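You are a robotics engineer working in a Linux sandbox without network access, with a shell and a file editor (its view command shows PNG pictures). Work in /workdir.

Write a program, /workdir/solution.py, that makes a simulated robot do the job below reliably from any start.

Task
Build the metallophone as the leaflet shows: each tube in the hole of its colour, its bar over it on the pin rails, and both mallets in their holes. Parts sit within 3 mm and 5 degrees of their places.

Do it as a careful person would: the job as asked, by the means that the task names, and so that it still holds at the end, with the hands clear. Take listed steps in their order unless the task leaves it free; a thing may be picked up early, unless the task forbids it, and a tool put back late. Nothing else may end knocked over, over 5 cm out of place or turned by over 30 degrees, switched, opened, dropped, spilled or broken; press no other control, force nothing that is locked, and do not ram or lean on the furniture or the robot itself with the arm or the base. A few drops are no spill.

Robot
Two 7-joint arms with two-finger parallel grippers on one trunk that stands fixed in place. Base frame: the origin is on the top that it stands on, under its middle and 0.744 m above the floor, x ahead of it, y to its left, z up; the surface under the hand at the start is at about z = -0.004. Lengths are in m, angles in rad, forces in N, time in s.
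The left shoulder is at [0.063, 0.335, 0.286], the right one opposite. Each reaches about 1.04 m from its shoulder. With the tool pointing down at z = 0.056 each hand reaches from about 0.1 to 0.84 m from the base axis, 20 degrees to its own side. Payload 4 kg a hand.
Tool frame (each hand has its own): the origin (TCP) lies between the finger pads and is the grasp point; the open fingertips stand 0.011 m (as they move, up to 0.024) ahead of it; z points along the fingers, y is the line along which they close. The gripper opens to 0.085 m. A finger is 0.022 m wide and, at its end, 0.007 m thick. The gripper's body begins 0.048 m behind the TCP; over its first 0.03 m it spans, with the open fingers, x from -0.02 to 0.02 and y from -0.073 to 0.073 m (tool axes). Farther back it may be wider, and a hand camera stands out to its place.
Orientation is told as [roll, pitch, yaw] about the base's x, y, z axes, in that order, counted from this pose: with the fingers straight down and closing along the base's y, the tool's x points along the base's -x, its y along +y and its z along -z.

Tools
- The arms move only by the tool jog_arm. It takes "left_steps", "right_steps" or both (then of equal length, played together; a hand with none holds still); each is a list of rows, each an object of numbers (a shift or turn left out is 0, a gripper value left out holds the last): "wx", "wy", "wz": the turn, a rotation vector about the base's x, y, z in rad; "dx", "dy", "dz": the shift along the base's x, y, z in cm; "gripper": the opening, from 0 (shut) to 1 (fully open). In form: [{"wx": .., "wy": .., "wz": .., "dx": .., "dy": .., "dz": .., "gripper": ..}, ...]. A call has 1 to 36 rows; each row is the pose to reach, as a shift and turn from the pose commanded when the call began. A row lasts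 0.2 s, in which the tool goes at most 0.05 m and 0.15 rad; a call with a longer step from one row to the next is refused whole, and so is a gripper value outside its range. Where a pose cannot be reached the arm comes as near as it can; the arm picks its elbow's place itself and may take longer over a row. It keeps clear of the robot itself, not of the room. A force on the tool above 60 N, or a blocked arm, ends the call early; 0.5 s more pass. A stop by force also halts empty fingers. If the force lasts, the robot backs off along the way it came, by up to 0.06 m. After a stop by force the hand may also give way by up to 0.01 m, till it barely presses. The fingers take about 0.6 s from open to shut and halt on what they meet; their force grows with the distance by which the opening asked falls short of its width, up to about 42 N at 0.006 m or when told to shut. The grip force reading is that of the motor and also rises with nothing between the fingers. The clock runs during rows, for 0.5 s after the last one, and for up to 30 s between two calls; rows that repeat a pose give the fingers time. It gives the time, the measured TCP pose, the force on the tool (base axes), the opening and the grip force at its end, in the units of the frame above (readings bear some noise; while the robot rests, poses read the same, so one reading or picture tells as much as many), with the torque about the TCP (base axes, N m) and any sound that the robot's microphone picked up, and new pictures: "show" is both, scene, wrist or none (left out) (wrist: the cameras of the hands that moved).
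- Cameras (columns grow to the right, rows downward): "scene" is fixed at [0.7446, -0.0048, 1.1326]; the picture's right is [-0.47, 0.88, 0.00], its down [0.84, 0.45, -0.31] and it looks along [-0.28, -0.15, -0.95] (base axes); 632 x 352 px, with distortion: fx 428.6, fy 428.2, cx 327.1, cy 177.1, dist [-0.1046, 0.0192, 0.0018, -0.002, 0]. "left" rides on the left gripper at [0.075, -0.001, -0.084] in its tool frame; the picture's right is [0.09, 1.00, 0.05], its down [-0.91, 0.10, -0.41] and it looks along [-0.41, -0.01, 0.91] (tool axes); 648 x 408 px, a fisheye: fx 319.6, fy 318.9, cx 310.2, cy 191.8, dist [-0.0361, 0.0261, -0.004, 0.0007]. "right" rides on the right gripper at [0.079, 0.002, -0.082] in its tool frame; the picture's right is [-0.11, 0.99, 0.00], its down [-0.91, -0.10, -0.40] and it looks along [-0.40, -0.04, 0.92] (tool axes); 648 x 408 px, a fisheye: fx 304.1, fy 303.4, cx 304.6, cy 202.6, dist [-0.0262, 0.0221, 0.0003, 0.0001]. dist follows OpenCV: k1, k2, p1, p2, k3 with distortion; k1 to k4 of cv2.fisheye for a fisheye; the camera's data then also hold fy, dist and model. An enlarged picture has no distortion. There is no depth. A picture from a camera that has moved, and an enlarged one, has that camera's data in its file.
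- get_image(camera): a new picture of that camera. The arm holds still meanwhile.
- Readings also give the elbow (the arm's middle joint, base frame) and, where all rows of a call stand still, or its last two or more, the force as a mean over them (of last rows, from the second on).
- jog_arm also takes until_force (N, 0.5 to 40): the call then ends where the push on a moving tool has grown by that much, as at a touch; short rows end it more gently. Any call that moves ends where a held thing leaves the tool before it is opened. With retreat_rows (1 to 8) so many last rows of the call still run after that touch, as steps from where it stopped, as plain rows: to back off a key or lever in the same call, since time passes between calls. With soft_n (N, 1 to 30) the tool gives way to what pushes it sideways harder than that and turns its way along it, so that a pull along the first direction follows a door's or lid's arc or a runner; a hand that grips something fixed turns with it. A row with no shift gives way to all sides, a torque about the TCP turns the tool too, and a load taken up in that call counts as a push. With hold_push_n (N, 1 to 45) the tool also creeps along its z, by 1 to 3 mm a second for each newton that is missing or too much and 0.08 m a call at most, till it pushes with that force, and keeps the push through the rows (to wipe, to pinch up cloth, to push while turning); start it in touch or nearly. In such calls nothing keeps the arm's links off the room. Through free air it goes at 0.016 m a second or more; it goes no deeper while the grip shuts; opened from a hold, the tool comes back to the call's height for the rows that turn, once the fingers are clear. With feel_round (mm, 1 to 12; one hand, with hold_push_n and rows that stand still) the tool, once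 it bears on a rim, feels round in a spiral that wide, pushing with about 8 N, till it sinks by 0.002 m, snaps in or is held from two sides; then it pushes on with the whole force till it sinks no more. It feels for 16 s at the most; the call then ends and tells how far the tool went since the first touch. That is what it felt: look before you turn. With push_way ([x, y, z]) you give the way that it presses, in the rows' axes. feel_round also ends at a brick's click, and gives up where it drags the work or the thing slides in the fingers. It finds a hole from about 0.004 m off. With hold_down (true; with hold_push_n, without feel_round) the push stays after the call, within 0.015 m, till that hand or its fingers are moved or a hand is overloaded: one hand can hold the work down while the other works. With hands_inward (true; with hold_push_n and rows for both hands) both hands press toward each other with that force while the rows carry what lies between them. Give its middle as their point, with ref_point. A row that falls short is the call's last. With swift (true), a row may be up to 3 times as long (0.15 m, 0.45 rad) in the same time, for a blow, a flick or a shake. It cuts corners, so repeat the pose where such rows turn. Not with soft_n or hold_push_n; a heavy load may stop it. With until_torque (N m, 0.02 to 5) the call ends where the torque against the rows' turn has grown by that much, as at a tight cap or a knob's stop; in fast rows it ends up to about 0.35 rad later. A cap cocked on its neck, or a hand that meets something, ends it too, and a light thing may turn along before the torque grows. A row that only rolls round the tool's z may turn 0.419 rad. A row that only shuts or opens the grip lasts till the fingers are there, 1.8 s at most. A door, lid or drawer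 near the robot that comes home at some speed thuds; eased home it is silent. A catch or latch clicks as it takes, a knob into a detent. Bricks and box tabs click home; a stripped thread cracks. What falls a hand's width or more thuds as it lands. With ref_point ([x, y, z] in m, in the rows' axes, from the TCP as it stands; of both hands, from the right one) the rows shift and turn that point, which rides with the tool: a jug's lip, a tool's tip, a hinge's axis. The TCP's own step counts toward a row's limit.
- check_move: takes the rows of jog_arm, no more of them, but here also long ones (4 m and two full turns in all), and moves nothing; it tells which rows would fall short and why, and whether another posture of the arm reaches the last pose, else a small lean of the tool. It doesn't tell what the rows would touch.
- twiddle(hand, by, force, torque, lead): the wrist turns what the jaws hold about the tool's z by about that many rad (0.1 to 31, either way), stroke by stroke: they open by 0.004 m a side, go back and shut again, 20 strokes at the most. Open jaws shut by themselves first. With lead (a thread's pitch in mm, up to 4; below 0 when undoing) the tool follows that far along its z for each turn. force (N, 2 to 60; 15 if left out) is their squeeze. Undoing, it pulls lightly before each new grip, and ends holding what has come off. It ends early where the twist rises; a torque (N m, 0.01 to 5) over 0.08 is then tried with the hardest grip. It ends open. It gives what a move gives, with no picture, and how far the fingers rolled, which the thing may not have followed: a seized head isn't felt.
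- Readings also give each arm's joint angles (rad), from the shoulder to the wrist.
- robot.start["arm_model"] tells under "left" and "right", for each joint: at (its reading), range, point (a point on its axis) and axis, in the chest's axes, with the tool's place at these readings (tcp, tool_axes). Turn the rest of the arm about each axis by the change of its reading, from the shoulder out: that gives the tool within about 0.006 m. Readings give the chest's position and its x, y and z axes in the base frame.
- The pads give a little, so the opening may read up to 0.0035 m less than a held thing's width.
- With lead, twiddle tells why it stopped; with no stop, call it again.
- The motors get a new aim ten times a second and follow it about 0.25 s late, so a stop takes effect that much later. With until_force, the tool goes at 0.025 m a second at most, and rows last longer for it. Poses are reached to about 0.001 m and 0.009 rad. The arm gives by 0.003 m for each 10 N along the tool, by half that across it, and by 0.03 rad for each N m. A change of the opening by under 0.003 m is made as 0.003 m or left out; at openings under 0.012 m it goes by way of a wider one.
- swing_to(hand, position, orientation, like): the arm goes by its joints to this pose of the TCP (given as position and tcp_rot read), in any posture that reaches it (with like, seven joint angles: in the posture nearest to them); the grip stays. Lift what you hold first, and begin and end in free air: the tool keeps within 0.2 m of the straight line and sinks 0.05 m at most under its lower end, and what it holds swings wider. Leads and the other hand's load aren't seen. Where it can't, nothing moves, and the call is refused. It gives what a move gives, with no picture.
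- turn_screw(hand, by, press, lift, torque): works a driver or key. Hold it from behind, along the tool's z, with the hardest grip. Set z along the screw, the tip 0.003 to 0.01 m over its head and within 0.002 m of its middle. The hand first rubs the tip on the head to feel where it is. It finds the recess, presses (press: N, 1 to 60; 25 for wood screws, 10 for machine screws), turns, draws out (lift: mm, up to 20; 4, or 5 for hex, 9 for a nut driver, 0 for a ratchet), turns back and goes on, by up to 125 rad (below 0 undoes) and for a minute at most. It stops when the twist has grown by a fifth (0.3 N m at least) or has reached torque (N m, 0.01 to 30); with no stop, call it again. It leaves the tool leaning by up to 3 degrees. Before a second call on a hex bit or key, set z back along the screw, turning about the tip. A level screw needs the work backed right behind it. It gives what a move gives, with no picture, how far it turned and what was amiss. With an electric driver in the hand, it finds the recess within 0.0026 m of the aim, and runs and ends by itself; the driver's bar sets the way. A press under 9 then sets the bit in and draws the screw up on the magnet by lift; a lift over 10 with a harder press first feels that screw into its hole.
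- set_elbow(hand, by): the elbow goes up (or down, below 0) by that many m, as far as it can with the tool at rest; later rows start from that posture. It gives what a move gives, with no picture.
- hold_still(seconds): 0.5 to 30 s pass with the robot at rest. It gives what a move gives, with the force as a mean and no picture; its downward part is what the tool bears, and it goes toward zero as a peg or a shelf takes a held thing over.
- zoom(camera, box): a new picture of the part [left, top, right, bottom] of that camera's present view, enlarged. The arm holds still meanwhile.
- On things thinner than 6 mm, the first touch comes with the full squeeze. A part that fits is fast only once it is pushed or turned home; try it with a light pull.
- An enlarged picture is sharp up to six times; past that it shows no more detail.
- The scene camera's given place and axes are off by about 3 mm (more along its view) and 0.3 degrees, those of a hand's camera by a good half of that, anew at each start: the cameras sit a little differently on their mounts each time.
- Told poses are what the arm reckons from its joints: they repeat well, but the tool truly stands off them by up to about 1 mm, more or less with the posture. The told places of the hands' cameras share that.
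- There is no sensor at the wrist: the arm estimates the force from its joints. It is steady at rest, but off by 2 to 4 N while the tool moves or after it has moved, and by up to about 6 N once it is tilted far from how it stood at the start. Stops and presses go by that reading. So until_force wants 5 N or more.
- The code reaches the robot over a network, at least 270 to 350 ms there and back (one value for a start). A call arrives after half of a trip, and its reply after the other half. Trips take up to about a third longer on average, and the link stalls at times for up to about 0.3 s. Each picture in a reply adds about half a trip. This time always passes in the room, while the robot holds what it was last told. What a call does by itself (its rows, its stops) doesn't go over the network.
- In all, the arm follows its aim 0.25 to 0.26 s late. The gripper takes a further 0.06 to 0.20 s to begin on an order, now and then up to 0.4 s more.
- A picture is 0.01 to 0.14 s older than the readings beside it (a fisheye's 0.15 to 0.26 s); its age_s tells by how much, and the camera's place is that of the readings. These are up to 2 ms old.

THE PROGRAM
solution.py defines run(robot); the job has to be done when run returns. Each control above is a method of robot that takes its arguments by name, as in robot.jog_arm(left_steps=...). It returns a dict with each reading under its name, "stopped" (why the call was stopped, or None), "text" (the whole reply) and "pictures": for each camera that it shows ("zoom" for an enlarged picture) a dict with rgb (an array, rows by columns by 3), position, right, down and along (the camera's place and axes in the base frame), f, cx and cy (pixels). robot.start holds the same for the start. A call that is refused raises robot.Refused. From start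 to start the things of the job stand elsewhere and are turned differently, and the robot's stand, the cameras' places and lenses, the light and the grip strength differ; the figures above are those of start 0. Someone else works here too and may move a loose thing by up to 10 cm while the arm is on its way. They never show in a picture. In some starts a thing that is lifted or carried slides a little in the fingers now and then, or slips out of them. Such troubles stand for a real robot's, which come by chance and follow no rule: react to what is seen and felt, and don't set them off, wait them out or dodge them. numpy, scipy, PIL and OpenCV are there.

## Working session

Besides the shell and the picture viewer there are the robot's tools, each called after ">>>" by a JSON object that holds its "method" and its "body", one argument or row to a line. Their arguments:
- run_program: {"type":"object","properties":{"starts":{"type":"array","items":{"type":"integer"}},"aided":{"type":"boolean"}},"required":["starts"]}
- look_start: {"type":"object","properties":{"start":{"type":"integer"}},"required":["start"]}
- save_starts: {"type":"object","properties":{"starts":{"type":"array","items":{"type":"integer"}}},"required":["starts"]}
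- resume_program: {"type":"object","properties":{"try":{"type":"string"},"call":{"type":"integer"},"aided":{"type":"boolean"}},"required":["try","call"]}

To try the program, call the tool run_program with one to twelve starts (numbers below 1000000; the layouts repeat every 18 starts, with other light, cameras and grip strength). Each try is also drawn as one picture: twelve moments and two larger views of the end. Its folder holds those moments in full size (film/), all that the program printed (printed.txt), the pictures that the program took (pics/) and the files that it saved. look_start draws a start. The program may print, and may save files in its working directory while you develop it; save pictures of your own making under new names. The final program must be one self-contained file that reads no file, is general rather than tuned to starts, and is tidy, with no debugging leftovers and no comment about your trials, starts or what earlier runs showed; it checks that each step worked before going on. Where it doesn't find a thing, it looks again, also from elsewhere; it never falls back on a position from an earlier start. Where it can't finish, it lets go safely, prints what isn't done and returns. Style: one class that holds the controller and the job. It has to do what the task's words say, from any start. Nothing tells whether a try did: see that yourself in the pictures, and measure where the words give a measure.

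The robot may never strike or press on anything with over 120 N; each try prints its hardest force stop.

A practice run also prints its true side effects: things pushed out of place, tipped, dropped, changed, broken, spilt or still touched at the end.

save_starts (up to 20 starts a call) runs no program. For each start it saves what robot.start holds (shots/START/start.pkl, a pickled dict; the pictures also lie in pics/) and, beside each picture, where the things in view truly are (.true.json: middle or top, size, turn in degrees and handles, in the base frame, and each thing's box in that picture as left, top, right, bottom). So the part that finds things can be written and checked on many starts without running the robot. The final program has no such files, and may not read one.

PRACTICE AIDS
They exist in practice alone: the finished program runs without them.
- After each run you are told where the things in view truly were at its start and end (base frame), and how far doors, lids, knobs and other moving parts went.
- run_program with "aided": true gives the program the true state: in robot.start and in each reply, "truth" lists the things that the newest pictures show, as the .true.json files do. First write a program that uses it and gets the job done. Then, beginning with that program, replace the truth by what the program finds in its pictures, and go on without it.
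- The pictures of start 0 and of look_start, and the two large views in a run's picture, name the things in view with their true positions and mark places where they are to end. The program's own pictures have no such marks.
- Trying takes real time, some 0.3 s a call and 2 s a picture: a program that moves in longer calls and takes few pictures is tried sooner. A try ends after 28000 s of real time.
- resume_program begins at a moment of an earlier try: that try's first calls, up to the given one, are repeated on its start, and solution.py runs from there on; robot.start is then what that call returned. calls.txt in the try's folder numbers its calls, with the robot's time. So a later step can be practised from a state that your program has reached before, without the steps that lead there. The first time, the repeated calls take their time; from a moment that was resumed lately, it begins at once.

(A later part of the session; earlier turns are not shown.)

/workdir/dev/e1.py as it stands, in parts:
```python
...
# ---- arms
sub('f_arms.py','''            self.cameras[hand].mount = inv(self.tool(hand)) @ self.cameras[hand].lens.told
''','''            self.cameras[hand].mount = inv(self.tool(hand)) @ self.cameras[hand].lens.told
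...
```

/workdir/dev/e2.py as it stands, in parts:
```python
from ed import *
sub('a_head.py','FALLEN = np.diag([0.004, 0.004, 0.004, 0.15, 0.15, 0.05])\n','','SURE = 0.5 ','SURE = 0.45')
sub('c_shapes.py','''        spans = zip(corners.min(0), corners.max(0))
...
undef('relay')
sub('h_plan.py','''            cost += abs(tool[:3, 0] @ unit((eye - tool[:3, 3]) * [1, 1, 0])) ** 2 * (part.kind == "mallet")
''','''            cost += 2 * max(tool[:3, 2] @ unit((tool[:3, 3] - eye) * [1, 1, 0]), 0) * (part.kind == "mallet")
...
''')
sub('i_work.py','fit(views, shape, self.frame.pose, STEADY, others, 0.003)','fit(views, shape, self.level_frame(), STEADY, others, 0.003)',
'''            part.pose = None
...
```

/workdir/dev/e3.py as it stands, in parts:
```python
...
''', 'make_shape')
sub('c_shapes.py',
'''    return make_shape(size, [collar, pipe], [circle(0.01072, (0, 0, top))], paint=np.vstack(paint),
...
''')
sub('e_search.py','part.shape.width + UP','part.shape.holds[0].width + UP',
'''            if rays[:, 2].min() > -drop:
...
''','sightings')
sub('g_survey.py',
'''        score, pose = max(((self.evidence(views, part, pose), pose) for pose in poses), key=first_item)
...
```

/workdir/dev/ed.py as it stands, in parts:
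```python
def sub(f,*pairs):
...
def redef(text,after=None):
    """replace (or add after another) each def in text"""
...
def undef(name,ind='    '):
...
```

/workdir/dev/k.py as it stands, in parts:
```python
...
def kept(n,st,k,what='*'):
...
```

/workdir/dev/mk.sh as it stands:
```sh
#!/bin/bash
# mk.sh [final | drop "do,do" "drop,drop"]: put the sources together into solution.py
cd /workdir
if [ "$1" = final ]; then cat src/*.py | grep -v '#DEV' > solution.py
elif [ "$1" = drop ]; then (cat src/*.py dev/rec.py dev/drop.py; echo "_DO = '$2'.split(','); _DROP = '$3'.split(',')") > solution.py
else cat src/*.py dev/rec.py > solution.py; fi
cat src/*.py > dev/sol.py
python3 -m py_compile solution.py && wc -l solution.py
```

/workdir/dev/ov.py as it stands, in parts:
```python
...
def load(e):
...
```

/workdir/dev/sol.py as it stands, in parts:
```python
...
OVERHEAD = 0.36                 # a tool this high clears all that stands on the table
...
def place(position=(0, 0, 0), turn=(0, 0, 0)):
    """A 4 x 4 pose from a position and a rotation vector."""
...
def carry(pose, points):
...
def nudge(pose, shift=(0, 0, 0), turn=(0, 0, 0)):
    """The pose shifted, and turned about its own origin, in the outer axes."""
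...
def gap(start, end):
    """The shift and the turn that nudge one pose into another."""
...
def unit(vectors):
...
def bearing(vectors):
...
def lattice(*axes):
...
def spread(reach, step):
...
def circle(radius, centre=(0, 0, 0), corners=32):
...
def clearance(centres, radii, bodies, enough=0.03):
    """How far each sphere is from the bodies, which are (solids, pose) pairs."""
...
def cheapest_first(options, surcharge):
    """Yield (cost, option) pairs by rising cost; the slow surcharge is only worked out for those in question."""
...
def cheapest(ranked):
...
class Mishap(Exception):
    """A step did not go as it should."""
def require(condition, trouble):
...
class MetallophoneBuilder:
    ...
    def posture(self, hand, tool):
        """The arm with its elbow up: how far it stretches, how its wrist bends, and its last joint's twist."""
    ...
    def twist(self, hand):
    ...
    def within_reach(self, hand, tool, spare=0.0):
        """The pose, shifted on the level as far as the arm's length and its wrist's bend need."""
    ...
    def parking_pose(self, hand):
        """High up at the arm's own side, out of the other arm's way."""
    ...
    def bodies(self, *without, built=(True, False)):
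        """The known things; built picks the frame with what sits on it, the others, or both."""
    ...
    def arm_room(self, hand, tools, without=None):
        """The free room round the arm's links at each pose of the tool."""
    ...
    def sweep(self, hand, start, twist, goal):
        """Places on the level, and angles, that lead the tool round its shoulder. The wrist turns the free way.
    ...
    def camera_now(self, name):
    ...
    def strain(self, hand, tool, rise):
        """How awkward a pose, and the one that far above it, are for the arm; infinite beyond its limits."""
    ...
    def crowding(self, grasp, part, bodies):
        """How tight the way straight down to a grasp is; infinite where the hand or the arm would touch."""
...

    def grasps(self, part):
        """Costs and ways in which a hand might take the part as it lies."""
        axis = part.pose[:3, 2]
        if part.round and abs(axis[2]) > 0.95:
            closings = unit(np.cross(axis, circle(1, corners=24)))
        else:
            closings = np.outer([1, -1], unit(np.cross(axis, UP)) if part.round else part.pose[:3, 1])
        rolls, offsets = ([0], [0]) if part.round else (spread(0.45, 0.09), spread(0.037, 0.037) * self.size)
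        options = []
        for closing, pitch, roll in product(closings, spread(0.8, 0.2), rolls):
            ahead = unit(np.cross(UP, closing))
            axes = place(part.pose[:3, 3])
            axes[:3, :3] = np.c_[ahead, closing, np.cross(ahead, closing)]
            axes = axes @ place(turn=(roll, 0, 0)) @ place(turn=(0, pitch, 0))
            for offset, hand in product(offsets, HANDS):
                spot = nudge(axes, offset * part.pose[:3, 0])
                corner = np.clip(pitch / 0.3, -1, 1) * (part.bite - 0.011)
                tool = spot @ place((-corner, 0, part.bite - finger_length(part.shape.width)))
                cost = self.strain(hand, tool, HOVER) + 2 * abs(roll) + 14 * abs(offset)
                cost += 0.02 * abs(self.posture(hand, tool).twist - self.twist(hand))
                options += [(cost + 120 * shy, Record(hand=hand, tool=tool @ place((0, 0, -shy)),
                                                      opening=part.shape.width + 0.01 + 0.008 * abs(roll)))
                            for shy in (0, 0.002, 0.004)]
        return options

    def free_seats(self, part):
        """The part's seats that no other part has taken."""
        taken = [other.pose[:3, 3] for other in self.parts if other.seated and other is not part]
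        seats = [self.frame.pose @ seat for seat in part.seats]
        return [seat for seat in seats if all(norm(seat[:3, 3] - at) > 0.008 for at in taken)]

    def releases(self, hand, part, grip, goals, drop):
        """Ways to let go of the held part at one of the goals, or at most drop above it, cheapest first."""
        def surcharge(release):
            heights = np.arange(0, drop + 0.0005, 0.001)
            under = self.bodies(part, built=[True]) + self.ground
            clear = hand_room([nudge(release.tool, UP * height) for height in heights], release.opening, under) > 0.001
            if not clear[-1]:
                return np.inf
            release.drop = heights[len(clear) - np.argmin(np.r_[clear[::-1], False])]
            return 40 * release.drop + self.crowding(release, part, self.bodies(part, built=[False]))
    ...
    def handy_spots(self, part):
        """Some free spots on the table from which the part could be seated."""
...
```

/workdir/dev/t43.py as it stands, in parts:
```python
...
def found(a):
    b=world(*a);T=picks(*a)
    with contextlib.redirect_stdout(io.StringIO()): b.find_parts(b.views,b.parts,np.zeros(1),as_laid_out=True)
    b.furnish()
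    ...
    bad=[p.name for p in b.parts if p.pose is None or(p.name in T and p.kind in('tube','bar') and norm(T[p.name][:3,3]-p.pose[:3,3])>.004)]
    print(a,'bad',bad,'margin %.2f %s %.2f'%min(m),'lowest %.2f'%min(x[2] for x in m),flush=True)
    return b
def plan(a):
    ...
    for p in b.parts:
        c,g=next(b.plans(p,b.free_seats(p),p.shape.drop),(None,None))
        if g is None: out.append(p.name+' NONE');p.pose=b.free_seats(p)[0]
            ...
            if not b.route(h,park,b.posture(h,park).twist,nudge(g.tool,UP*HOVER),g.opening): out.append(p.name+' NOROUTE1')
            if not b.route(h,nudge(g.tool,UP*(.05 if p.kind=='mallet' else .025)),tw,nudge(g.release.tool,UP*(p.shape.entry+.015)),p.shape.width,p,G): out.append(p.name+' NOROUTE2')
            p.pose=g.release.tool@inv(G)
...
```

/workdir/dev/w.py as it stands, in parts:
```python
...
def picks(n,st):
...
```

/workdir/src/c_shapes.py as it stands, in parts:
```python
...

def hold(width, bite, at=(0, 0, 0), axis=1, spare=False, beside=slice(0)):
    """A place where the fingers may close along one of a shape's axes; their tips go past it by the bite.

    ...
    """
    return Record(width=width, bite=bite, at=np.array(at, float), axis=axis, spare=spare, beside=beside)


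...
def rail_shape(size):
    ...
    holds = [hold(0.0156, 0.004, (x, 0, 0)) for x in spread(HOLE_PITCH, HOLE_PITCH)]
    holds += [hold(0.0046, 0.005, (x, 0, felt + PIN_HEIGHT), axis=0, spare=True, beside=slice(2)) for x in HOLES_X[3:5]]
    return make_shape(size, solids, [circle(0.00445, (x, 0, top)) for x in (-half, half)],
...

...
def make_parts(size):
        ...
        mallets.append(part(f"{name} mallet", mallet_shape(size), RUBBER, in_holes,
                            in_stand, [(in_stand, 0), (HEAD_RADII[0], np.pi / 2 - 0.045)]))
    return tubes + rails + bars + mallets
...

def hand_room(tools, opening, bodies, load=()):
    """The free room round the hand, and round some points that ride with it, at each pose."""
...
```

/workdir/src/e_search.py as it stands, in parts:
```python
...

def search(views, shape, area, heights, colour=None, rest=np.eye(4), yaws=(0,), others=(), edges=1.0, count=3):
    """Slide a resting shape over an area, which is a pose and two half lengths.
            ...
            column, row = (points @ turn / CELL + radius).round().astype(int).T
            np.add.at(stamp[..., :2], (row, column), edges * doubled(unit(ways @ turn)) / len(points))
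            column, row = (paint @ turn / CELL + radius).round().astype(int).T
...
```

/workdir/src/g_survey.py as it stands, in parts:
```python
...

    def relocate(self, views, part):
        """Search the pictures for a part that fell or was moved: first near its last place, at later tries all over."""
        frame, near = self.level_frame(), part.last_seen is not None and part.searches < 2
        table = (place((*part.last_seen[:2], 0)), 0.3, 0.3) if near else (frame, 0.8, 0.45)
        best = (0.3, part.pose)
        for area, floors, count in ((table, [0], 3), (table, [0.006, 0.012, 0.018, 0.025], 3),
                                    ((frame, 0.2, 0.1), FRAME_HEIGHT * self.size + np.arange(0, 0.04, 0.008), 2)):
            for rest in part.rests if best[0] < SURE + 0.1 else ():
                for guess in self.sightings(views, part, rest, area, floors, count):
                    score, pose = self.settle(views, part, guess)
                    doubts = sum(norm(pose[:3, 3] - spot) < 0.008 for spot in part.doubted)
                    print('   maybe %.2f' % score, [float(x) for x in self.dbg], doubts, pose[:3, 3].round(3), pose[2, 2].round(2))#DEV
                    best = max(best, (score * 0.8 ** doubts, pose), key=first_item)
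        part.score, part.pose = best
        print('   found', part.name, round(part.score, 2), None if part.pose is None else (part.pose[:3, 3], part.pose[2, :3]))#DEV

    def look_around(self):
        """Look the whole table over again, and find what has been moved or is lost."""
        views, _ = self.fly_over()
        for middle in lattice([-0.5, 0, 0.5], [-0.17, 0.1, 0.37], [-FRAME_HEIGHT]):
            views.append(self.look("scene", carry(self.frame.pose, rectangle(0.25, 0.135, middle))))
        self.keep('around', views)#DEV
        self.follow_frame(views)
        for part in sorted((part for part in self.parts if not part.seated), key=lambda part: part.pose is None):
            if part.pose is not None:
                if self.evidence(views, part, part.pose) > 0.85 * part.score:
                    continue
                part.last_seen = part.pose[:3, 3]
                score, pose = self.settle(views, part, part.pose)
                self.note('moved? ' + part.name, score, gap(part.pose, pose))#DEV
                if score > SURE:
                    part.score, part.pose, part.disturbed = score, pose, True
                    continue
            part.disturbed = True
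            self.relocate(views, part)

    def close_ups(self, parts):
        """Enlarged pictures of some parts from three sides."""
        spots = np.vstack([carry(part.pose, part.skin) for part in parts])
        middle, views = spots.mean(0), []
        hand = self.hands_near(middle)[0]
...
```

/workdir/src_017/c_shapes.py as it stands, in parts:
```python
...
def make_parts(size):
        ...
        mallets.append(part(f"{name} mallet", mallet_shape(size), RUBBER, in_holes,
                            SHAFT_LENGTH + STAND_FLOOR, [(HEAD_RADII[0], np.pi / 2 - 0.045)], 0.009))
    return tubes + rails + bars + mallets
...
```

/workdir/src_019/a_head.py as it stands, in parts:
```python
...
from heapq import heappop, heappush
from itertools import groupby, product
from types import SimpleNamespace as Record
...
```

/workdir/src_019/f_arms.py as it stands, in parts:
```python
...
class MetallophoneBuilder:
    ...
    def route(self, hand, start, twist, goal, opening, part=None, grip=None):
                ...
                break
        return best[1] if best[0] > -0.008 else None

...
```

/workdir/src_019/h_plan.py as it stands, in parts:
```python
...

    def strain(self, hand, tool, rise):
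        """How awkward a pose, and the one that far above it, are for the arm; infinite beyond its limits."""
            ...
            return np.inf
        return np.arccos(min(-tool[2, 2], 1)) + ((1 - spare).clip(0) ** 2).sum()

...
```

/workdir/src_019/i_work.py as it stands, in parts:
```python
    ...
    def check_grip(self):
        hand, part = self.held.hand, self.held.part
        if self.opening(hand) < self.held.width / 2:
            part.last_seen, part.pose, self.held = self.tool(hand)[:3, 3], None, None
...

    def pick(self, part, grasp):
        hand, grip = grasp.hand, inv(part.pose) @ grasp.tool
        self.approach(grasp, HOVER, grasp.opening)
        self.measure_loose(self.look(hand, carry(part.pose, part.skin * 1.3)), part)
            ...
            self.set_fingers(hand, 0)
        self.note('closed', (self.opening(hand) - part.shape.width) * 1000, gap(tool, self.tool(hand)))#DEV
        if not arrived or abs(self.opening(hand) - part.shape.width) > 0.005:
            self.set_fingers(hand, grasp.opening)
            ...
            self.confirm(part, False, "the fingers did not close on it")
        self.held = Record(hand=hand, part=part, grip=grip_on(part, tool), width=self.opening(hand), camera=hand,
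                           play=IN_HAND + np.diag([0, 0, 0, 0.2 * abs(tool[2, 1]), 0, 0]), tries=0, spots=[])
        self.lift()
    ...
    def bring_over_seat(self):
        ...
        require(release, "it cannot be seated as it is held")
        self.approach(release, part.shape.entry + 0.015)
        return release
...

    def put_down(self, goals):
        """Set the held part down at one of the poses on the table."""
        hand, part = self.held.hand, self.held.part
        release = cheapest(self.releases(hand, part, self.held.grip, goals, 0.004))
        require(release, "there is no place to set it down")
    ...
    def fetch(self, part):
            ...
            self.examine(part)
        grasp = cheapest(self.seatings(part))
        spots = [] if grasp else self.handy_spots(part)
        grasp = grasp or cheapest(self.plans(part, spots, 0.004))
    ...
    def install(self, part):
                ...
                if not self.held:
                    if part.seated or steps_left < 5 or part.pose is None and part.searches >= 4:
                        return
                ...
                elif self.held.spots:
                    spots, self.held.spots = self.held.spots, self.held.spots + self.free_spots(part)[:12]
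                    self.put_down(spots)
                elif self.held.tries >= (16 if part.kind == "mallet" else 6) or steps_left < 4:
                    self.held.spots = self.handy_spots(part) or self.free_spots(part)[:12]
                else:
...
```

```bash
cd /workdir/dev; cat > e4.py <<'E'
from ed import *
sub('e_search.py',' edges=1.0,','','edges * doubled','doubled')
sub('c_shapes.py','axis=1, spare=False','axis=1, pitch=0.8, spare=False','axis=axis, spare','axis=axis, pitch=pitch, spare',
'''axis=0, spare=True, beside=slice(2)) for x in HOLES_X[3:5]]''','''axis=0, pitch=0, spare=True) for x in HOLES_X[3:5]]''')
redef('''
def approaches(part, hold):
    """Tool poses that take a part by one of its holds, each with how far it is askew to the faces it grips."""
    along, upright = part.pose[:3, 2], abs(part.pose[2, 2]) > 0.95
    closings = np.outer([1, -1], part.pose[:3, hold.axis])
    if part.round and hold.axis != 2:
        first = unit(np.cross(along, (1, 0, 0) if upright else UP))
        closings = circle(1, corners=24)[:, :2] @ [first, np.cross(along, first)]
    if hold.spare and abs(along[2]) > 0.7 or hold.width > FULL_OPENING - 0.004:
        return
    for closing in closings[abs(closings[:, 2]) < 0.6]:
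        ahead = unit(np.cross(UP, closing))
        axes = place(carry(part.pose, hold.at))
        axes[:3, :3] = np.c_[ahead, closing, np.cross(ahead, closing)]
        for pitch, roll in product(spread(hold.pitch, 0.2), [0] if part.round or hold.spare else spread(0.45, 0.09)):
            corner = np.clip(pitch / 0.3, -1, 1) * (hold.bite - 0.011)
            yield (axes @ place(turn=(roll, 0, 0)) @ place(turn=(0, pitch, 0))
                   @ place((-corner, 0, hold.bite - finger_length(hold.width)))), abs(roll)
''','hand_room')
redef('''
    def grasps(self, part):
        """Costs and ways in which a hand might take the part as it lies, if need be less deeply or less open."""
        options = []
        for hold, hand in product(part.shape.holds, HANDS):
            beside = [([one], part.pose) for one in part.shape.solids[hold.beside]]
            for deepest, roll in approaches(part, hold):
                cost = self.strain(hand, deepest, HOVER) + 2 * roll + 14 * abs(hold.at[0]) + 0.2 * hold.spare
                cost += 0.02 * abs(self.posture(hand, deepest).twist - self.twist(hand))
                for shy in (0, 0.002, 0.004) if cost < np.inf else ():
                    tool = deepest @ place((0, 0, -shy))
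                    if not beside or hand_room([tool], hold.width, beside)[0] > 0.0005:
                        options += [(cost + 120 * shy + risk, Record(hand=hand, part=part, tool=tool, width=hold.width,
                                                                     opening=min(hold.width + play, FULL_OPENING)))
                                    for play, risk in ((0.01 + 0.008 * roll, 0), (0.005, 2))]
        return options

    def releases(self, grasp, spots=()):
        """Ways to let go of a grasped part at one of some spots, or else in a seat, cheapest first."""
        def surcharge(release):
            heights = np.arange(0, (0.004 if spots else part.shape.drop) + 0.0005, 0.001)
            under = self.bodies(part, built=[True]) + self.ground
            clear = hand_room([nudge(release.tool, UP * height) for height in heights], release.opening, under) > 0.001
            if not clear[-1]:
                return np.inf
            release.drop = heights[len(clear) - np.argmin(np.r_[clear[::-1], False])]
            return 40 * release.drop + self.crowding(release, part, self.bodies(part, built=[False]))

        hand, part, options, eye = grasp.hand, grasp.part, [], self.camera_now("scene").pose[:3, 3]
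        goals = np.array(spots or self.free_seats(part))
        for spin in np.arange(0, 2 * np.pi, np.pi / (12 if part.round else 1)):
            tools = goals @ place(turn=UP * spin) @ grasp.grip
            for tool in tools[tools[:, 2, 2] < -np.cos(STEEPEST_LEAN)]:
                cost = self.strain(hand, tool, part.shape.entry + 0.015) + (1.5 if part.kind == "bar" and spin else 0)
                cost += 0.03 * abs(self.posture(hand, tool).twist - self.twist(hand)) if self.held else 0
                cost += 2 * max(tool[:3, 2] @ unit((tool[:3, 3] - eye) * [1, 1, 0]), 0) * (part.kind == "mallet")
                options.append((cost, Record(hand=hand, tool=tool, opening=min(grasp.width + 0.006, FULL_OPENING))))
        return cheapest_first(options, surcharge)

    def plans(self, part, spots=(), patience=None):
        """Grasps that serve to take the part and to put it at one of some spots, or else in a seat, cheapest first.

        A fallen tube is never seated at once, for the fingers would hold it too loosely.
        With patience, only so many of the easiest grasps are looked into.
        """
        def surcharge(grasp):
            if hand_room([grasp.tool], grasp.opening, self.ground)[0] < 0.0008:
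                return np.inf
            cost, grasp.grip = self.crowding(grasp, part, self.bodies(part)), grip_on(part, grasp.tool)
            if cost < np.inf:
                more, grasp.release = next(self.releases(grasp, spots), (np.inf, None))
                cost += more
            return cost

        options = self.grasps(part) if spots or part.kind != "tube" or part.pose[2, 2] > 0.9 else []
        return cheapest_first(sorted(options, key=first_item)[:patience], surcharge)

    def effort(self, part):
        return np.inf if part.seated or part.pose is None else next((cost for cost, _ in self.plans(part)), np.inf)

    def free_spots(self, part, rest):
        """Poses in which the part could rest on the table, among the other things, the roomiest first."""
        places = carry(self.frame.pose, lattice(spread(0.5, 0.04), spread(0.28, 0.04), [0]))
        places[:, 2] = self.table + 0.005
        places = places[clearance(places, 0, [self.work_area]) < 0]
        yaws = [0] if part.round and rest[2, 2] > 0.9 else bearing(self.frame.pose[:3, 0]) + np.arange(8) * np.pi / 4
        poses = [place((*at[:2], self.table), UP * yaw) @ rest for at, yaw in product(places, yaws)]
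        floors = np.array([carry(pose, part.skin) for pose in poses]) * [1, 1, 0] + UP * (self.table + 0.005)
        obstacles = self.bodies(part) + self.furniture + self.ground[1:]
        room = clearance(np.hstack([floors, floors + UP * 0.09]), 0, obstacles, 0.08).min(1)
        return [poses[index] for index in np.argsort(-room) if room[index] > 0.015]

    def stopovers(self, part, rest, onward=()):
        """Some free spots on the table from which the part could go on to one of the onward spots, or else to a seat."""
        here, spots, every = part.pose, [], self.free_spots(part, rest)
        for spot in every[::len(every) // 60 + 1]:
            part.pose = spot
            if len(spots) < 8 and cheapest(self.plans(part, onward, patience=150)):
                spots.append(spot)
        part.pose = here
        return spots + [spot @ place(UP * 0.0024, (roll, 0, 0)) for spot in spots for roll in (-0.4, 0.4) if part.kind == "rail"]

    def choose_grasp(self, part):
        """A grasp that seats the part, or else one that lays it out for that, or else one that moves it into the open."""
        grasp, spots = cheapest(self.plans(part)), []
        for rest in (part.rests[0], part.rests[-1]):
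            if not grasp:
                spots = self.stopovers(part, rest, spots)
                grasp = cheapest(self.plans(part, spots))
        return grasp and Record(**vars(grasp), spots=spots)
''')
undef('seatings');undef('handy_spots')
sub('c_shapes.py','[(in_stand, 0), (HEAD_RADII[0], np.pi / 2 - 0.045)]','[(HEAD_RADII[0], np.pi / 2 - 0.045)]')
sub('a_head.py','BERTH = ','STEEPEST_LEAN = 1.2             # of the tool from upright\nBERTH = ')
redef('''
    def relocate(self, views, part):
        """Search the pictures for a part that fell or was moved: first near its last place, at later tries all over."""
        frame, near = self.level_frame(), part.last_seen is not None and part.searches < 3
        table = (place((*part.last_seen[:2], 0)), 0.35, 0.35) if near else (frame, 0.8, 0.5)
        on_frame = FRAME_HEIGHT * self.size + np.arange(0, 0.04, 0.008)
        rounds = [(rest, table, [0], 2) for rest in (part.laid_out, *part.rests[part.kind in ("tube", "rail"):])]
        rounds += [(rest, area, floors, 2) for area, floors in ((table, [0.006, 0.012, 0.018, 0.025]), ((frame, 0.2, 0.1), on_frame))
                   for rest in part.rests]
        best = (0.3, part.pose)
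        for guesses in chain([self.free_seats(part)], (self.sightings(views, part, *where) for where in rounds)):
            for guess in guesses:
                score, pose = self.settle(views, part, guess)
                doubts = sum(norm(pose[:3, 3] - spot) < 0.008 for spot in part.doubted)
                print('   maybe %.2f' % score, [float(x) for x in self.dbg], doubts, pose[:3, 3].round(3), pose[2, 2].round(2))#DEV
                best = max(best, (score * 0.8 ** doubts, pose), key=first_item)
            if best[0] > SURE + 0.15:
                break
        part.score, part.pose = best
        print('   found', part.name, round(part.score, 2), None if part.pose is None else (part.pose[:3, 3], part.pose[2, :3]))#DEV

    def examine(self, part):
        """Make sure from close by what a disturbed part is and how it lies; it may even have fallen into its seat."""
        views = self.close_ups([part])
        self.keep('examine ' + part.name, views); old = part.pose#DEV
        score, part.pose = self.settle(views, part, part.pose)
        self.note('examine', score, gap(old, part.pose)); self.show(views[-1], 'examine')#DEV
        self.confirm(part, score > SURE, "what was taken for it is something else")
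        self.judge(views, part)

    def fetch(self, part):
        """Take the part so that it can be seated. If no such grasp is to be had, take it to lay it out better."""
        if part.pose is None:
            part.searches += 1
            self.look_around()
            require(part.pose is not None, "it is nowhere to be seen")
        if part.disturbed:
            self.examine(part)
        if not part.seated:
            grasp = self.choose_grasp(part)
            print(part.name, grasp and grasp.hand, self.readings['clock'], len(self.robot.log), grasp and (len(grasp.spots), round(float(grasp.width),3), round(float(grasp.tool[2,2]),2)))#DEV
            if not grasp or grasp.spots: self.keep('relay ' + part.name, [])#DEV
            if not grasp:
                part.last_seen, part.pose = part.pose[:3, 3], None
                raise Mishap("neither hand can take it")
            self.pick(grasp)
''')
sub('a_head.py','import groupby','import chain, groupby')
sub('i_work.py',
'''    def pick(self, part, grasp):
        hand, grip = grasp.hand, inv(part.pose) @ grasp.tool
''','''    def pick(self, grasp):
        hand, part, grip = grasp.hand, grasp.part, inv(grasp.part.pose) @ grasp.tool
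''',
'(self.opening(hand) - part.shape.width) * 1000','(self.opening(hand) - grasp.width) * 1000',
'abs(self.opening(hand) - part.shape.width)','abs(self.opening(hand) - grasp.width)',
'''width=self.opening(hand), camera=hand,
                           play=IN_HAND + np.diag([0, 0, 0, 0.2 * abs(tool[2, 1]), 0, 0]), tries=0, spots=[])''',
'''width=grasp.width, opening=self.opening(hand),
                           play=IN_HAND + np.diag([0, 0, 0, 0.2 * abs(tool[2, 1]), 0, 0]), camera=hand, tries=0, spots=grasp.spots)''',
'self.held.width / 2','self.held.opening / 2',
'''        hand, part = self.held.hand, self.held.part
        release = cheapest(self.releases(hand, part, self.held.grip, self.free_seats(part), part.shape.drop))''',
'''        release = cheapest(self.releases(self.held))''',
'self.approach(release, part.shape.entry','self.approach(release, self.held.part.shape.entry',
'def put_down(self, goals)','def put_down(self, spots)',
'self.releases(hand, part, self.held.grip, goals, 0.004)','self.releases(self.held, spots)',
'self.held.spots + self.free_spots(part)[:12]','self.held.spots + self.free_spots(part, part.rests[-1])[:40]',
'self.handy_spots(part) or self.free_spots(part)[:12]','self.stopovers(part, part.rests[0]) or self.free_spots(part, part.rests[0])',
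'part.searches >= 4','part.searches >= 5')
E
python3 e4.py; ./mk.sh
python3 - <<'E'
s=open('/workdir/dev/t43.py').read()
s=s.replace("b=world(*a);T=picks(*a)","b=world(*a);T=picks(*a);b.parts=make_parts(b.size);t=time.time()").replace("b.views,b.parts,np.zeros(1),as_laid_out=True","b.views").replace("b.plans(p,b.free_seats(p),p.shape.drop)","b.plans(p)").replace("p.shape.width","g.width").replace("print(a,'bad'","print(a,round(time.time()-t),'bad'")
open('/workdir/dev/t43.py','w').write(s)
E
time OMP_NUM_THREADS=1 python3 t43.py
```

```text
1855 solution.py
(17, 28) 38 bad [] margin 0.34 yellow tube 0.72 lowest 0.59
(17, 29) 39 bad [] margin 0.52 orange bar 0.52 lowest 0.52
(17, 28) 31 pink bar 1.53 r p-0.2 r0.27 d0
(17, 29) 49 yellow tube NOROUTE1; first rail 4.34 r p-0.4 r0.36 d0; yellow bar 1.29 l p-0.4 r0.00 d7
(17, 30) 40 bad [] margin 0.45 red tube 0.77 lowest 0.53
(17, 31) 39 bad [] margin 0.41 orange bar 0.75 lowest 0.55
(17, 30) 37 first rail 1.98 r p-0.0 r-0.36 d0
(17, 31) 27 first rail 1.69 r p0.0 r-0.36 d0
(17, 32) 40 bad [] margin 0.62 pink tube 0.62 lowest 0.62
(17, 33) 40 bad [] margin 0.62 second rail 0.62 lowest 0.62
(17, 33) 26 orange bar 1.63 r p-0.4 r-0.00 d7
(17, 32) 38 pink tube 1.26 r p-0.4 r-0.00 d4
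(17, 34) 39 bad [] margin 0.57 second rail 0.57 lowest 0.57
(17, 35) 39 bad [] margin 0.63 second rail 0.63 lowest 0.63
(17, 34) 23 second rail 1.52 r p-0.0 r-0.27 d0
(17, 35) 29 second rail 1.48 r p-0.0 r0.27 d0; teal bar 1.21 r p-0.2 r0.09 d4; blue bar 1.81 r p-0.4 r0.27 d0
real	4m52.217s
user	9m18.170s
sys	0m13.584s
```

```bash
cd /workdir/dev; cat > t50.py <<'E'
from w import *
from k import *
def why(b,h,start,tw,goal,opening,part=None,grip=None):
    across=b.sweep(h,start,tw,goal);ends=b.room(h,[start,goal],opening,part,grip);print('ends',ends,goal[:3,3],tool_angles(goal),vars(b.posture(h,goal)))
    lowest=max(start[2,3],goal[2,3])
    for height in np.arange(lowest, max(lowest, OVERHEAD) + 0.13, 0.06):
        climbs = [[nudge(end, UP * rise) for rise in np.arange(0, height - end[2, 3], 0.02)] for end in (start, goal)]
        path0 = climbs[0] + [tool_pose((*at, height), angles) for at, angles in across] + climbs[1][::-1]
        path = [start, *(b.within_reach(h, pose) for pose in path0[1:-1]), goal]
        room=b.room(h,path,opening,part,grip);k=room.argmin()
        things={'pole':[b.pole],'trunk':b.furniture[:1],'stand':b.furniture[2:],'nb':[b.arms[h].neighbour],'leaf':[(b.leaflet.shape.solids,b.leaflet.pose)],**{p.name:[(p.shape.solids,p.pose)] for p in b.parts if p.pose is not None}}
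        print('%.2f'%height,k,len(path),room[k].round(3),path[k][:3,3].round(3),gap(path0[k],path[k])[0].round(3),'arm',b.arm_room(h,[path[k]]).round(3),{n:float(r.round(3)) for n,t in things.items() if (r:=hand_room([path[k]],opening,t)[0])<.01})
if __name__=='__main__':
    b=pickle.load(open('/tmp/f_17_29.pkl','rb'))
    for p in b.parts[:2]: p.pose=b.free_seats(p)[0];p.seated=True
    p=b.parts[2];g=cheapest(b.plans(p));park=b.parking_pose(g.hand);print(g.hand)
    why(b,g.hand,park,b.posture(g.hand,park).twist,nudge(g.tool,UP*HOVER),g.opening)
    b,_=kept(19,55,129,'relay');p=b.P['red tube'];t=time.time();g=b.choose_grasp(p);print(time.time()-t,g.hand,g.width);park=b.parking_pose(g.hand)
    why(b,g.hand,park,b.posture(g.hand,park).twist,nudge(g.tool,UP*HOVER),g.opening)
E
python3 t50.py
```

```text
right
ends [0.03   0.0181] [0.169  0.2893 0.1146] [-0.     -0.2     2.8798] {'stretch': np.float64(0.6402305714658655), 'elbow': array([ 0.1504, -0.0061,  0.5388]), 'wrist': array([0.2284, 0.2734, 0.4179]), 'bend': np.float64(1.1861307523329536), 'twist': np.float64(-1.4783197340057106)}
0.40 84 97 0.004 [0.168 0.287 0.355] [-0.    -0.002  0.   ] arm [0.03] {'nb': 0.004}
0.46 90 103 0.004 [0.168 0.287 0.355] [-0.    -0.002  0.   ] arm [0.03] {'nb': 0.004}
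0.52 97 110 0.004 [0.168 0.287 0.355] [-0.    -0.002  0.   ] arm [0.03] {'nb': 0.004}
20.978658199310303 right 0.03008379696232656
ends [0.03   0.0242] [ 0.035  -0.1367  0.0689] [-0.    -0.8   -0.127] {'stretch': np.float64(0.33038137386905975), 'elbow': array([-0.1514, -0.1392,  0.5957]), 'wrist': array([-0.1853, -0.1086,  0.2845]), 'bend': np.float64(0.9226259980940901), 'twist': np.float64(0.10415587913702747)}
0.40 80 107 -0.062 [ 0.09  -0.023  0.4  ] [ 0. -0.  0.] arm [0.007] {'pole': -0.062}
0.46 77 113 -0.062 [0.155 0.043 0.46 ] [ 0. -0.  0.] arm [-0.062] {}
0.52 81 120 -0.056 [ 0.18  -0.083  0.52 ] [ 0.025 -0.125  0.   ] arm [-0.056] {'pole': -0.038}
```

```bash
cd /workdir/dev; cat > e5.py <<'E'
from ed import *
sub('f_arms.py','best[0] > -0.008','best[0] > -0.012')
redef('''
    def first_with_routes(self, plans):
        """The cheapest of some plans for which there is a way to the part, and on from there."""
        for _, grasp in islice(plans, 60):
            hand, over, twist = grasp.hand, nudge(grasp.tool, UP * HOVER), self.posture(grasp.hand, grasp.tool).twist
            goal = nudge(grasp.release.tool, UP * (grasp.part.shape.entry + 0.015))
            if (self.route(hand, self.aim[hand], self.twist(hand), over, grasp.opening)
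                    and self.route(hand, over, twist, goal, grasp.width, grasp.part, grasp.grip)):
                return grasp
        return None

    def choose_grasp(self, part):
        """A grasp that seats the part, or else one that lays it out for that, or else one that moves it into the open."""
        grasp, spots = self.first_with_routes(self.plans(part)), []
        for rest in (part.rests[0], part.rests[-1]):
            if not grasp:
                spots = self.stopovers(part, rest, spots)
                grasp = self.first_with_routes(self.plans(part, spots))
        return grasp and Record(**vars(grasp), spots=spots)
''','stopovers')
E
python3 e5.py; ./mk.sh; cat > t51.py <<'E'
# fallen parts: is there a plan?
from w import *
import time
from multiprocessing import Pool
KIND=sys.argv[1] if len(sys.argv)>1 else 'tube'
def fallen(seed,kind):
    rng=np.random.default_rng(seed);b=pickle.load(open('/tmp/f_17_%d.pkl'%(28+seed%8),'rb'))
    for p,q in zip(b.parts,make_parts(b.size)): vars(p).update({**vars(q),'pose':p.pose})
    P=[p for p in b.parts if p.kind==kind];part=P[rng.integers(len(P))]
    for p in b.parts:
        if p is part: break
        p.pose=b.free_seats(p)[0];p.seated=True
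    obst=b.bodies(part)+b.furniture+b.ground[1:];r=-clearance(part.core,0,[(part.shape.solids,np.eye(4))]);C=np.vstack([part.core]+[o.points for o in part.shape.solids]);r=np.r_[r,np.zeros(len(C)-len(r))]
    room=lambda T:clearance(carry(T,C),r,obst)
    while True:
        T=place((*part.pose[:2,3]+rng.normal(size=2)*{'tube':.03,'mallet':.12}.get(kind,.02),b.table),UP*(rng.random()*6.283 if part.round else bearing(part.pose[:3,0])+rng.normal()*.1+np.pi*rng.integers(2)))@part.rests[-1]
        if room(T).min()>0: break
    if kind=='tube':
        L=-part.shape.tips[0,2];apex=carry(T,-UP*(L-.0085)*5);step=rng.choice([-1,1])*.001/norm(apex-T[:3,3])
        turn=lambda T,c,a:place(c,UP*a)@place(-c)@T
        for i in range(int(rng.random()*250)):
            N=turn(T,apex,step)
            if room(N).min()<0:
                c=carry(T,C[room(N).argmin()])
                for j in range(int(rng.random()*60)):
                    M=max((turn(T,c,s*.02) for s in(1,-1)),key=lambda M:(carry(M,C)-carry(T,C)).mean(0)@(turn(T,apex,step)-T)[:3,3])
                    if room(M).min()<-.0005: break
                    T=M
                break
            T=N
    part.pose=T;part.disturbed=True
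    return b,part,room(T).min()
def one(seed):
    b,p,r=fallen(seed,KIND);t=time.time();g=b.choose_grasp(p);F=inv(b.frame.pose)@p.pose
    s='%d %s room %.0f at %s axis %s'%(seed,p.name,r*1000,F[:2,3].round(2),F[:2,2].round(1))
    print(s,'%.0fs'%(time.time()-t),'NONE' if not g else ('direct' if not g.spots else 'up' if g.spots[0][2,2]>.9 else 'move')+' w%.0f o%.0f tilt %.1f %.1f'%(g.width*1000,(g.opening-g.width)*1000,np.arccos(-g.tool[2,2]),np.arccos(-g.release.tool[2,2])),flush=True)
if __name__=='__main__': Pool(2).map(one,eval(sys.argv[2]),1)
E
time OMP_NUM_THREADS=1 timeout 570 python3 t51.py tube "range(24)"
```

```text
1865 solution.pymultiprocessing.pool.RemoteTraceback: 
"""
Traceback (most recent call last):
  File "/workdir/dev/t51.py", line 34, in one
    b,p,r=fallen(seed,KIND);t=time.time();g=b.choose_grasp(p);F=inv(b.frame.pose)@p.pose
                                            ~~~~~~~~~~~~~~^^^
  File "/workdir/dev/sol.py", line 1484, in choose_grasp
    grasp, spots = self.first_with_routes(self.plans(part)), []
                   ~~~~~~~~~~~~~~~~~~~~~~^^^^^^^^^^^^^^^^^^
  File "/workdir/dev/sol.py", line 1474, in first_with_routes
    for _, grasp in islice(plans, 60):
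                    ^^^^^^
NameError: name 'islice' is not defined. Did you mean: 'slice'?
"""

The above exception was the direct cause of the following exception:

Traceback (most recent call last):
  File "/workdir/dev/t51.py", line 37, in <module>
    if __name__=='__main__': Pool(2).map(one,eval(sys.argv[2]),1)
                             ~~~~~~~~~~~^^^^^^^^^^^^^^^^^^^^^^^^^
NameError: name 'islice' is not defined

real	0m2.109s
user	0m3.674s
sys	0m0.116s
```

```bash
cd /workdir/dev; sed -i 's/import chain, groupby, product/import chain, groupby, islice, product/' ../src/a_head.py; ./mk.sh; time OMP_NUM_THREADS=1 timeout 570 python3 t51.py tube "range(24)"
```

```text
1865 solution.py
0 purple tube room -0 at [0.3  0.04] axis [-1. -0.] 30s move w24 o10 tilt 0.3 0.0
1 green tube room 12 at [0.44 0.03] axis [-1.   0.2] 40s up w32 o10 tilt 0.5 1.1
3 purple tube room 30 at [0.28 0.08] axis [ 1.  -0.2] 34s up w28 o10 tilt 0.8 0.7
2 purple tube room 26 at [-0.11  0.2 ] axis [-0.2  1. ] 47s move w29 o10 tilt 0.3 0.0
5 blue tube room 30 at [-0.25  0.14] axis [-0.6 -0.8] 21s up w31 o10 tilt 0.4 1.1
4 blue tube room 30 at [-0.41 -0.12] axis [0.1 1. ] 29s up w30 o10 tilt 0.4 1.1
7 pink tube room 30 at [0.39 0.09] axis [-0.5 -0.9] 38s up w28 o10 tilt 0.6 0.9
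6 green tube room 7 at [0.19 0.25] axis [0.6 0.8] 48s move w29 o10 tilt 0.0 0.0
8 blue tube room 0 at [0.39 0.06] axis [ 0.8 -0.6] 22s up w24 o10 tilt 0.5 1.1
10 purple tube room -0 at [-0.21  0.07] axis [-0.9 -0.5] 22s up w29 o10 tilt 0.5 1.1
9 green tube room -0 at [0.36 0.13] axis [-0.5  0.9] 55s move w66 o10 tilt 0.4 0.4
11 orange tube room 13 at [0.31 0.08] axis [-1.   0.3] 32s up w28 o10 tilt 0.6 0.9
13 pink tube room 30 at [-0.3   0.18] axis [-0.7 -0.7] 22s up w31 o10 tilt 0.4 1.1
12 teal tube room -0 at [0.33 0.19] axis [-1.  0.] 46s NONE
14 orange tube room 13 at [0.22 0.09] axis [-0.6  0.8] 18s up w23 o10 tilt 0.5 1.1
15 pink tube room 1 at [0.3  0.03] axis [-1.  -0.3] 34s up w28 o10 tilt 0.6 0.9
16 teal tube room 1 at [-0.19 -0.07] axis [ 0. -1.] 40s NONE
18 pink tube room 0 at [-0.2   0.23] axis [-1.   0.2] 38s move w40 o10 tilt 0.2 0.5
19 teal tube room -0 at [-0.19  0.08] axis [-0.1  1. ] 39s NONE
20 pink tube room 0 at [0.42 0.12] axis [ 0.8 -0.6] 43s move w24 o10 tilt 0.3 0.0
17 blue tube room -0 at [-0.25  0.04] axis [-0.9 -0.4] 144s NONE
21 yellow tube room -0 at [-0.42  0.02] axis [-1.  0.] 34s move w31 o10 tilt 0.2 0.2
22 purple tube room 30 at [-0.45 -0.02] axis [ 0.9 -0.4] 36s up w29 o10 tilt 0.4 1.1
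23 red tube room -0 at [-0.34  0.01] axis [ 0.8 -0.6] 37s NONE
real	8m10.514s
user	15m44.213s
sys	0m0.920s
```

```bash
cd /workdir/dev; cat > e6.py <<'E'
from ed import *
sub('c_shapes.py','pitch=0, spare=True) for x in HOLES_X[3:5]]','pitch=0, spare=True, beside=slice(2))\n              for x in HOLES_X[3:5]]')
sub('h_plan.py' if 0 else 'g_survey.py' if 'def strain' in open('/workdir/src/g_survey.py').read() else 'h_plan.py','''        return np.arccos(min(-tool[2, 2], 1)) + ((1''','''        lean = np.arccos(min(-tool[2, 2], 1))
        return max(lean, 3 * lean - 1.6) + ((1''')
redef('''
    def grasps(self, part):
        """Costs and ways in which a hand might take the part as it lies; if need be less deep, off centre or less open."""
        options = []
        for hold, hand in product(part.shape.holds, HANDS):
            beside = [([one], part.pose) for one in part.shape.solids[hold.beside]]
            for deepest, roll in approaches(part, hold):
                cost = self.strain(hand, deepest, HOVER) + 2 * roll + 14 * abs(hold.at[0]) + 0.2 * hold.spare
                cost += 0.02 * abs(self.posture(hand, deepest).twist - self.twist(hand))
                for aside, shy in CONCESSIONS if cost < np.inf else ():
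                    tool = deepest @ place((aside, 0, -shy))
                    if not beside or hand_room([tool], hold.width, beside)[0] > 0.0005:
                        options += [(cost + 120 * shy + 300 * abs(aside) + risk,
                                     Record(hand=hand, part=part, tool=tool, width=hold.width,
                                            opening=min(hold.width + play, FULL_OPENING)))
                                    for play, risk in ((0.01 + 0.008 * roll, 0), (0.005, 2))]
        return options
''')
sub('a_head.py','CELL = ','CONCESSIONS = np.array([[0, 0], [0, 2], [0, 4], [6, 3], [-6, 3]]) * 1e-3      # a grasp\'s shift aside and back\nCELL = ')
E
python3 e6.py; ./mk.sh; cat > top.py <<'E'
from w import *
def top(b,part,g=None,R=.2,px=400):
    im=np.full((px,px,3),235,np.uint8);F=inv(b.frame.pose);c=carry(F,part.pose[:3,3])
    uv=lambda P:((carry(F,P)-c)[...,:2]*[1,-1]/R*px/2+px/2).round().astype(np.int32)
    L=[(s,T,(190,190,190)) for s,T in b.ground[1:]+b.furniture]+[(t.shape.solids,t.pose,getattr(t,'colour',(140,120,100))) for t in [b.frame,b.leaflet]+b.parts if t.pose is not None]
    for S,T,col in L:
        for o in S: h=cv2.convexHull(uv(carry(T,o.points)));cv2.fillConvexPoly(im,h,col);cv2.polylines(im,[h],1,(0,0,0))
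    if g:
        for *p,r in gripper_spheres(g.opening):
            if p[2]>-.02: cv2.circle(im,tuple(map(int,uv(carry(g.tool,np.array(p))))),int(r/R*px/2),(255,0,255))
    return im
E
cat > t52.py <<'E'
from t51 import *
from top import top
sheet([top(*fallen(s,KIND)[:2]) for s in eval(sys.argv[2])],'../v/s.png',3,400,eval(sys.argv[2]))
E
python3 t52.py tube "[12,17,23]"; time OMP_NUM_THREADS=1 timeout 570 python3 t51.py tube "[17,12,16,19,23]"
```

```text
1869 solution.py
12 teal tube room -0 at [0.33 0.19] axis [-1.  0.] 51s NONE
16 teal tube room 1 at [-0.19 -0.07] axis [ 0. -1.] 40s move w54 o10 tilt 0.2 0.1
19 teal tube room -0 at [-0.19  0.08] axis [-0.1  1. ] 40s NONE
17 blue tube room -0 at [-0.25  0.04] axis [-0.9 -0.4] 155s NONE
23 red tube room -0 at [-0.34  0.01] axis [ 0.8 -0.6] 24s up w28 o10 tilt 0.8 0.7
real	2m35.688s
user	5m8.362s
sys	0m0.458s
```

View /workdir/v/s.png

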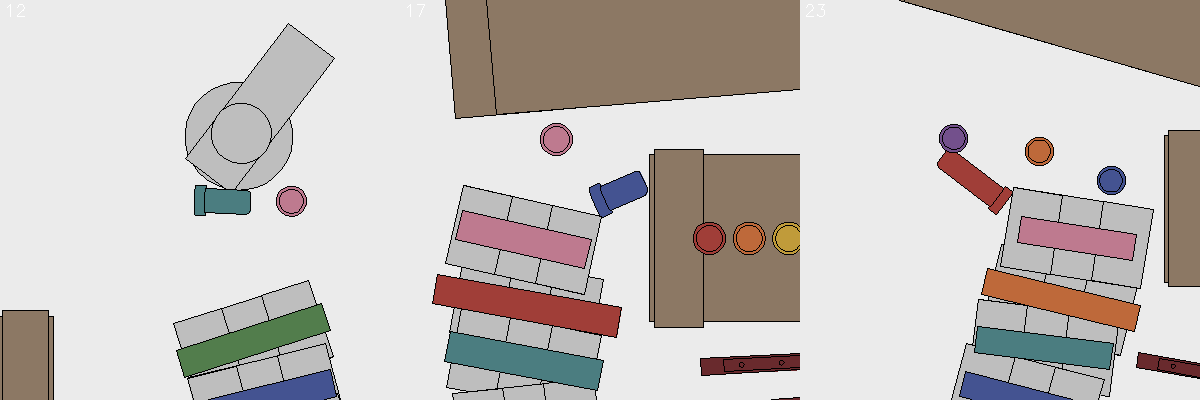

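```bash
cd /workdir/dev; cat > t53.py <<'E'
from t51 import *
from t50 import why
b,p,r=fallen(17,'tube');spots=b.stopovers(p,p.rests[0])
for c,g in islice(b.plans(p,spots),2):
    h=g.hand;over=nudge(g.tool,UP*HOVER);goal=nudge(g.release.tool,UP*(p.shape.entry+.015));tw=b.posture(h,g.tool).twist
    print(c,h,bool(b.route(h,b.aim[h],b.twist(h),over,g.opening)),bool(b.route(h,over,tw,goal,g.width,p,g.grip)))
    why(b,h,b.aim[h],b.twist(h),over,g.opening)
print(len(spots),[s[:2,3].round(2) for s in spots],p.pose[:3,3])
t=time.time();s2=b.stopovers(p,p.rests[-1],spots);print(len(s2),time.time()-t)
G=sorted(b.grasps(p),key=first_item);print(len(G))
ok=[g for c,g in G if hand_room([g.tool],g.opening,b.ground)[0]>.0008];print(len(ok));ok=[g for g in ok if b.crowding(g,p,b.bodies(p))<9];print(len(ok),set(g.hand for g in ok),[s[:2,3].round(2) for s in s2])
E
time python3 t53.py
```

```text
1.8938193984814862 right True False
ends [0.03   0.0237] [ 0.4182 -0.212   0.0638] [-0.     -0.8     2.1612] {'stretch': np.float64(0.4862763829470191), 'elbow': array([ 0.3842, -0.3748,  0.5506]), 'wrist': array([ 0.5418, -0.3965,  0.2794]), 'bend': np.float64(1.2029661958893731), 'twist': np.float64(-0.41703490271695043)}
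0.40 49 50 0.024 [ 0.418 -0.212  0.064] [0. 0. 0.] arm [0.03] {}
0.46 55 56 0.024 [ 0.418 -0.212  0.064] [0. 0. 0.] arm [0.03] {}
0.52 61 62 0.024 [ 0.418 -0.212  0.064] [0. 0. 0.] arm [0.03] {}
1.9904329954489488 right True False
ends [0.03   0.0239] [ 0.4165 -0.2095  0.0653] [-0.     -0.6     2.1612] {'stretch': np.float64(0.4556599776050701), 'elbow': array([ 0.351 , -0.3458,  0.5896]), 'wrist': array([ 0.5138, -0.3547,  0.3208]), 'bend': np.float64(1.012407439013683), 'twist': np.float64(-0.5106537651172478)}
0.40 49 50 0.024 [ 0.416 -0.209  0.065] [0. 0. 0.] arm [0.03] {}
0.46 55 56 0.024 [ 0.416 -0.209  0.065] [0. 0. 0.] arm [0.03] {}
0.52 61 62 0.024 [ 0.416 -0.209  0.065] [0. 0. 0.] arm [0.03] {}
8 [array([0.21, 0.46]), array([0.25, 0.46]), array([0.2 , 0.29]), array([0.18, 0.41]), array([0.24, 0.3 ]), array([0.17, 0.25]), array([0.18, 0.37]), array([0.24, 0.26])] [ 0.413  -0.2044  0.0093]
8 24.112837076187134
2552
1332
126 {'left', 'right'} [array([0.21, 0.46]), array([0.18, 0.41]), array([0.21, 0.46]), array([0.25, 0.46]), array([0.17, 0.25]), array([0.25, 0.46]), array([0.22, 0.42]), array([0.18, 0.37])]
real	1m5.920s
user	1m8.654s
sys	0m0.192s
```

```bash
cd /workdir/dev; cat > e7.py <<'E'
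from ed import *
redef('''
    def free_spots(self, part, rest):
        """Poses, well apart, in which the part could rest on the table among the other things, the roomiest first."""
        places = carry(self.frame.pose, lattice(spread(0.5, 0.03), spread(0.27, 0.03), [0]))
        places[:, 2] = self.table + 0.005
        places = places[clearance(places, 0, [self.work_area]) < 0]
        yaws = [0] if part.round and rest[2, 2] > 0.9 else bearing(self.frame.pose[:3, 0]) + np.arange(8) * np.pi / 4
        poses = [place((*at[:2], self.table), UP * yaw) @ rest for at, yaw in product(places, yaws)]
        floors = np.array([carry(pose, part.skin) for pose in poses]) * [1, 1, 0] + UP * (self.table + 0.005)
        obstacles, spots = self.bodies(part) + self.furniture + self.ground[1:], []
        room = clearance(np.hstack([floors, floors + UP * 0.09]), 0, obstacles, 0.08).min(1)
        for index in np.argsort(-room)[:(room > 0.015).sum()]:
            if len(spots) < 60 and all(norm(gap(poses[index], spot), axis=1) @ [1, 0.05] > 0.08 for spot in spots):
                spots.append(poses[index])
        return spots

    def stopovers(self, part, rest, onward=()):
        """Some free spots on the table from which the part could go on to one of the onward spots, or else to a seat."""
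        here, spots = part.pose, []
        for spot in self.free_spots(part, rest):
            part.pose, nearby = spot, sum(norm(gap(spot, other)[0]) < 0.15 for other in spots)
            if nearby < 3 and cheapest(self.plans(part, onward, patience=200)):
                spots.append(spot)
        part.pose = here
        return spots + [spot @ place(UP * 0.0024, (roll, 0, 0)) for spot in spots for roll in (-0.4, 0.4) if part.kind == "rail"]
''')
sub('h_plan.py','''            if hand_room([grasp.tool], grasp.opening, self.ground)[0] < 0.0008:
                return np.inf
            cost, grasp.grip = self.crowding(grasp, part, self.bodies(part)), grip_on(part, grasp.tool)
''','''            on_table, on_rack = (hand_room([grasp.tool], grasp.opening, low)[0] < 0.0008 for low in (self.ground[:1], self.ground))
            cost = np.inf if on_table else 4 * on_rack + self.crowding(grasp, part, self.bodies(part))
            grasp.grip = grip_on(part, grasp.tool)
''')
E
python3 e7.py; ./mk.sh; time OMP_NUM_THREADS=1 timeout 570 python3 t51.py tube "[17]+list(range(24,43))"
```

```text
1872 solution.py
24 green tube room 30 at [-0.45  0.09] axis [ 0.2 -1. ] 34s up w29 o10 tilt 0.6 0.9
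25 teal tube room 5 at [0.24 0.11] axis [ 0.5 -0.8] 27s up w32 o10 tilt 0.6 0.9
26 purple tube room -0 at [-0.12  0.09] axis [ 1. -0.] 64s move w42 o10 tilt 0.6 0.1
17 blue tube room -0 at [-0.25  0.04] axis [-0.9 -0.4] 157s move w32 o10 tilt 0.6 0.6
28 blue tube room 30 at [-0.41 -0.18] axis [-0.9  0.4] 37s up w30 o10 tilt 0.6 1.1
27 red tube room -0 at [-0.17 -0.12] axis [ 0.4 -0.9] 118s move w77 o8 tilt 0.2 0.1
29 pink tube room 29 at [-0.43  0.19] axis [-0.9 -0.5] 70s move w31 o10 tilt 0.0 0.0
30 red tube room 20 at [0.27 0.07] axis [ 1.  -0.2] 35s up w29 o10 tilt 0.8 0.7
32 pink tube room 30 at [0.17 0.18] axis [-1.   0.1] 48s up w29 o10 tilt 0.5 1.1
31 teal tube room 30 at [0.36 0.26] axis [ 1.  -0.2] 81s move w51 o10 tilt 0.2 0.1
34 red tube room 0 at [ 0.46 -0.02] axis [ 0.6 -0.8] 24s up w29 o10 tilt 0.5 1.1
35 red tube room 24 at [-0.21 -0.11] axis [-0.5  0.8] 40s up w28 o10 tilt 0.8 0.7
33 pink tube room 1 at [-0.25  0.04] axis [ 1.  -0.3] 138s move w32 o10 tilt 0.3 0.2
36 green tube room -0 at [0.1  0.19] axis [ 0.3 -1. ] 95s move w24 o10 tilt 0.0 0.0
38 orange tube room 0 at [0.32 0.04] axis [ 0.6 -0.8] 52s up w29 o10 tilt 0.6 0.9
37 orange tube room -0 at [-0.25  0.24] axis [1. 0.] 95s move w75 o10 tilt 0.1 0.1
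real	9m30.010s
user	0m0.298s
sys	0m0.032s
```

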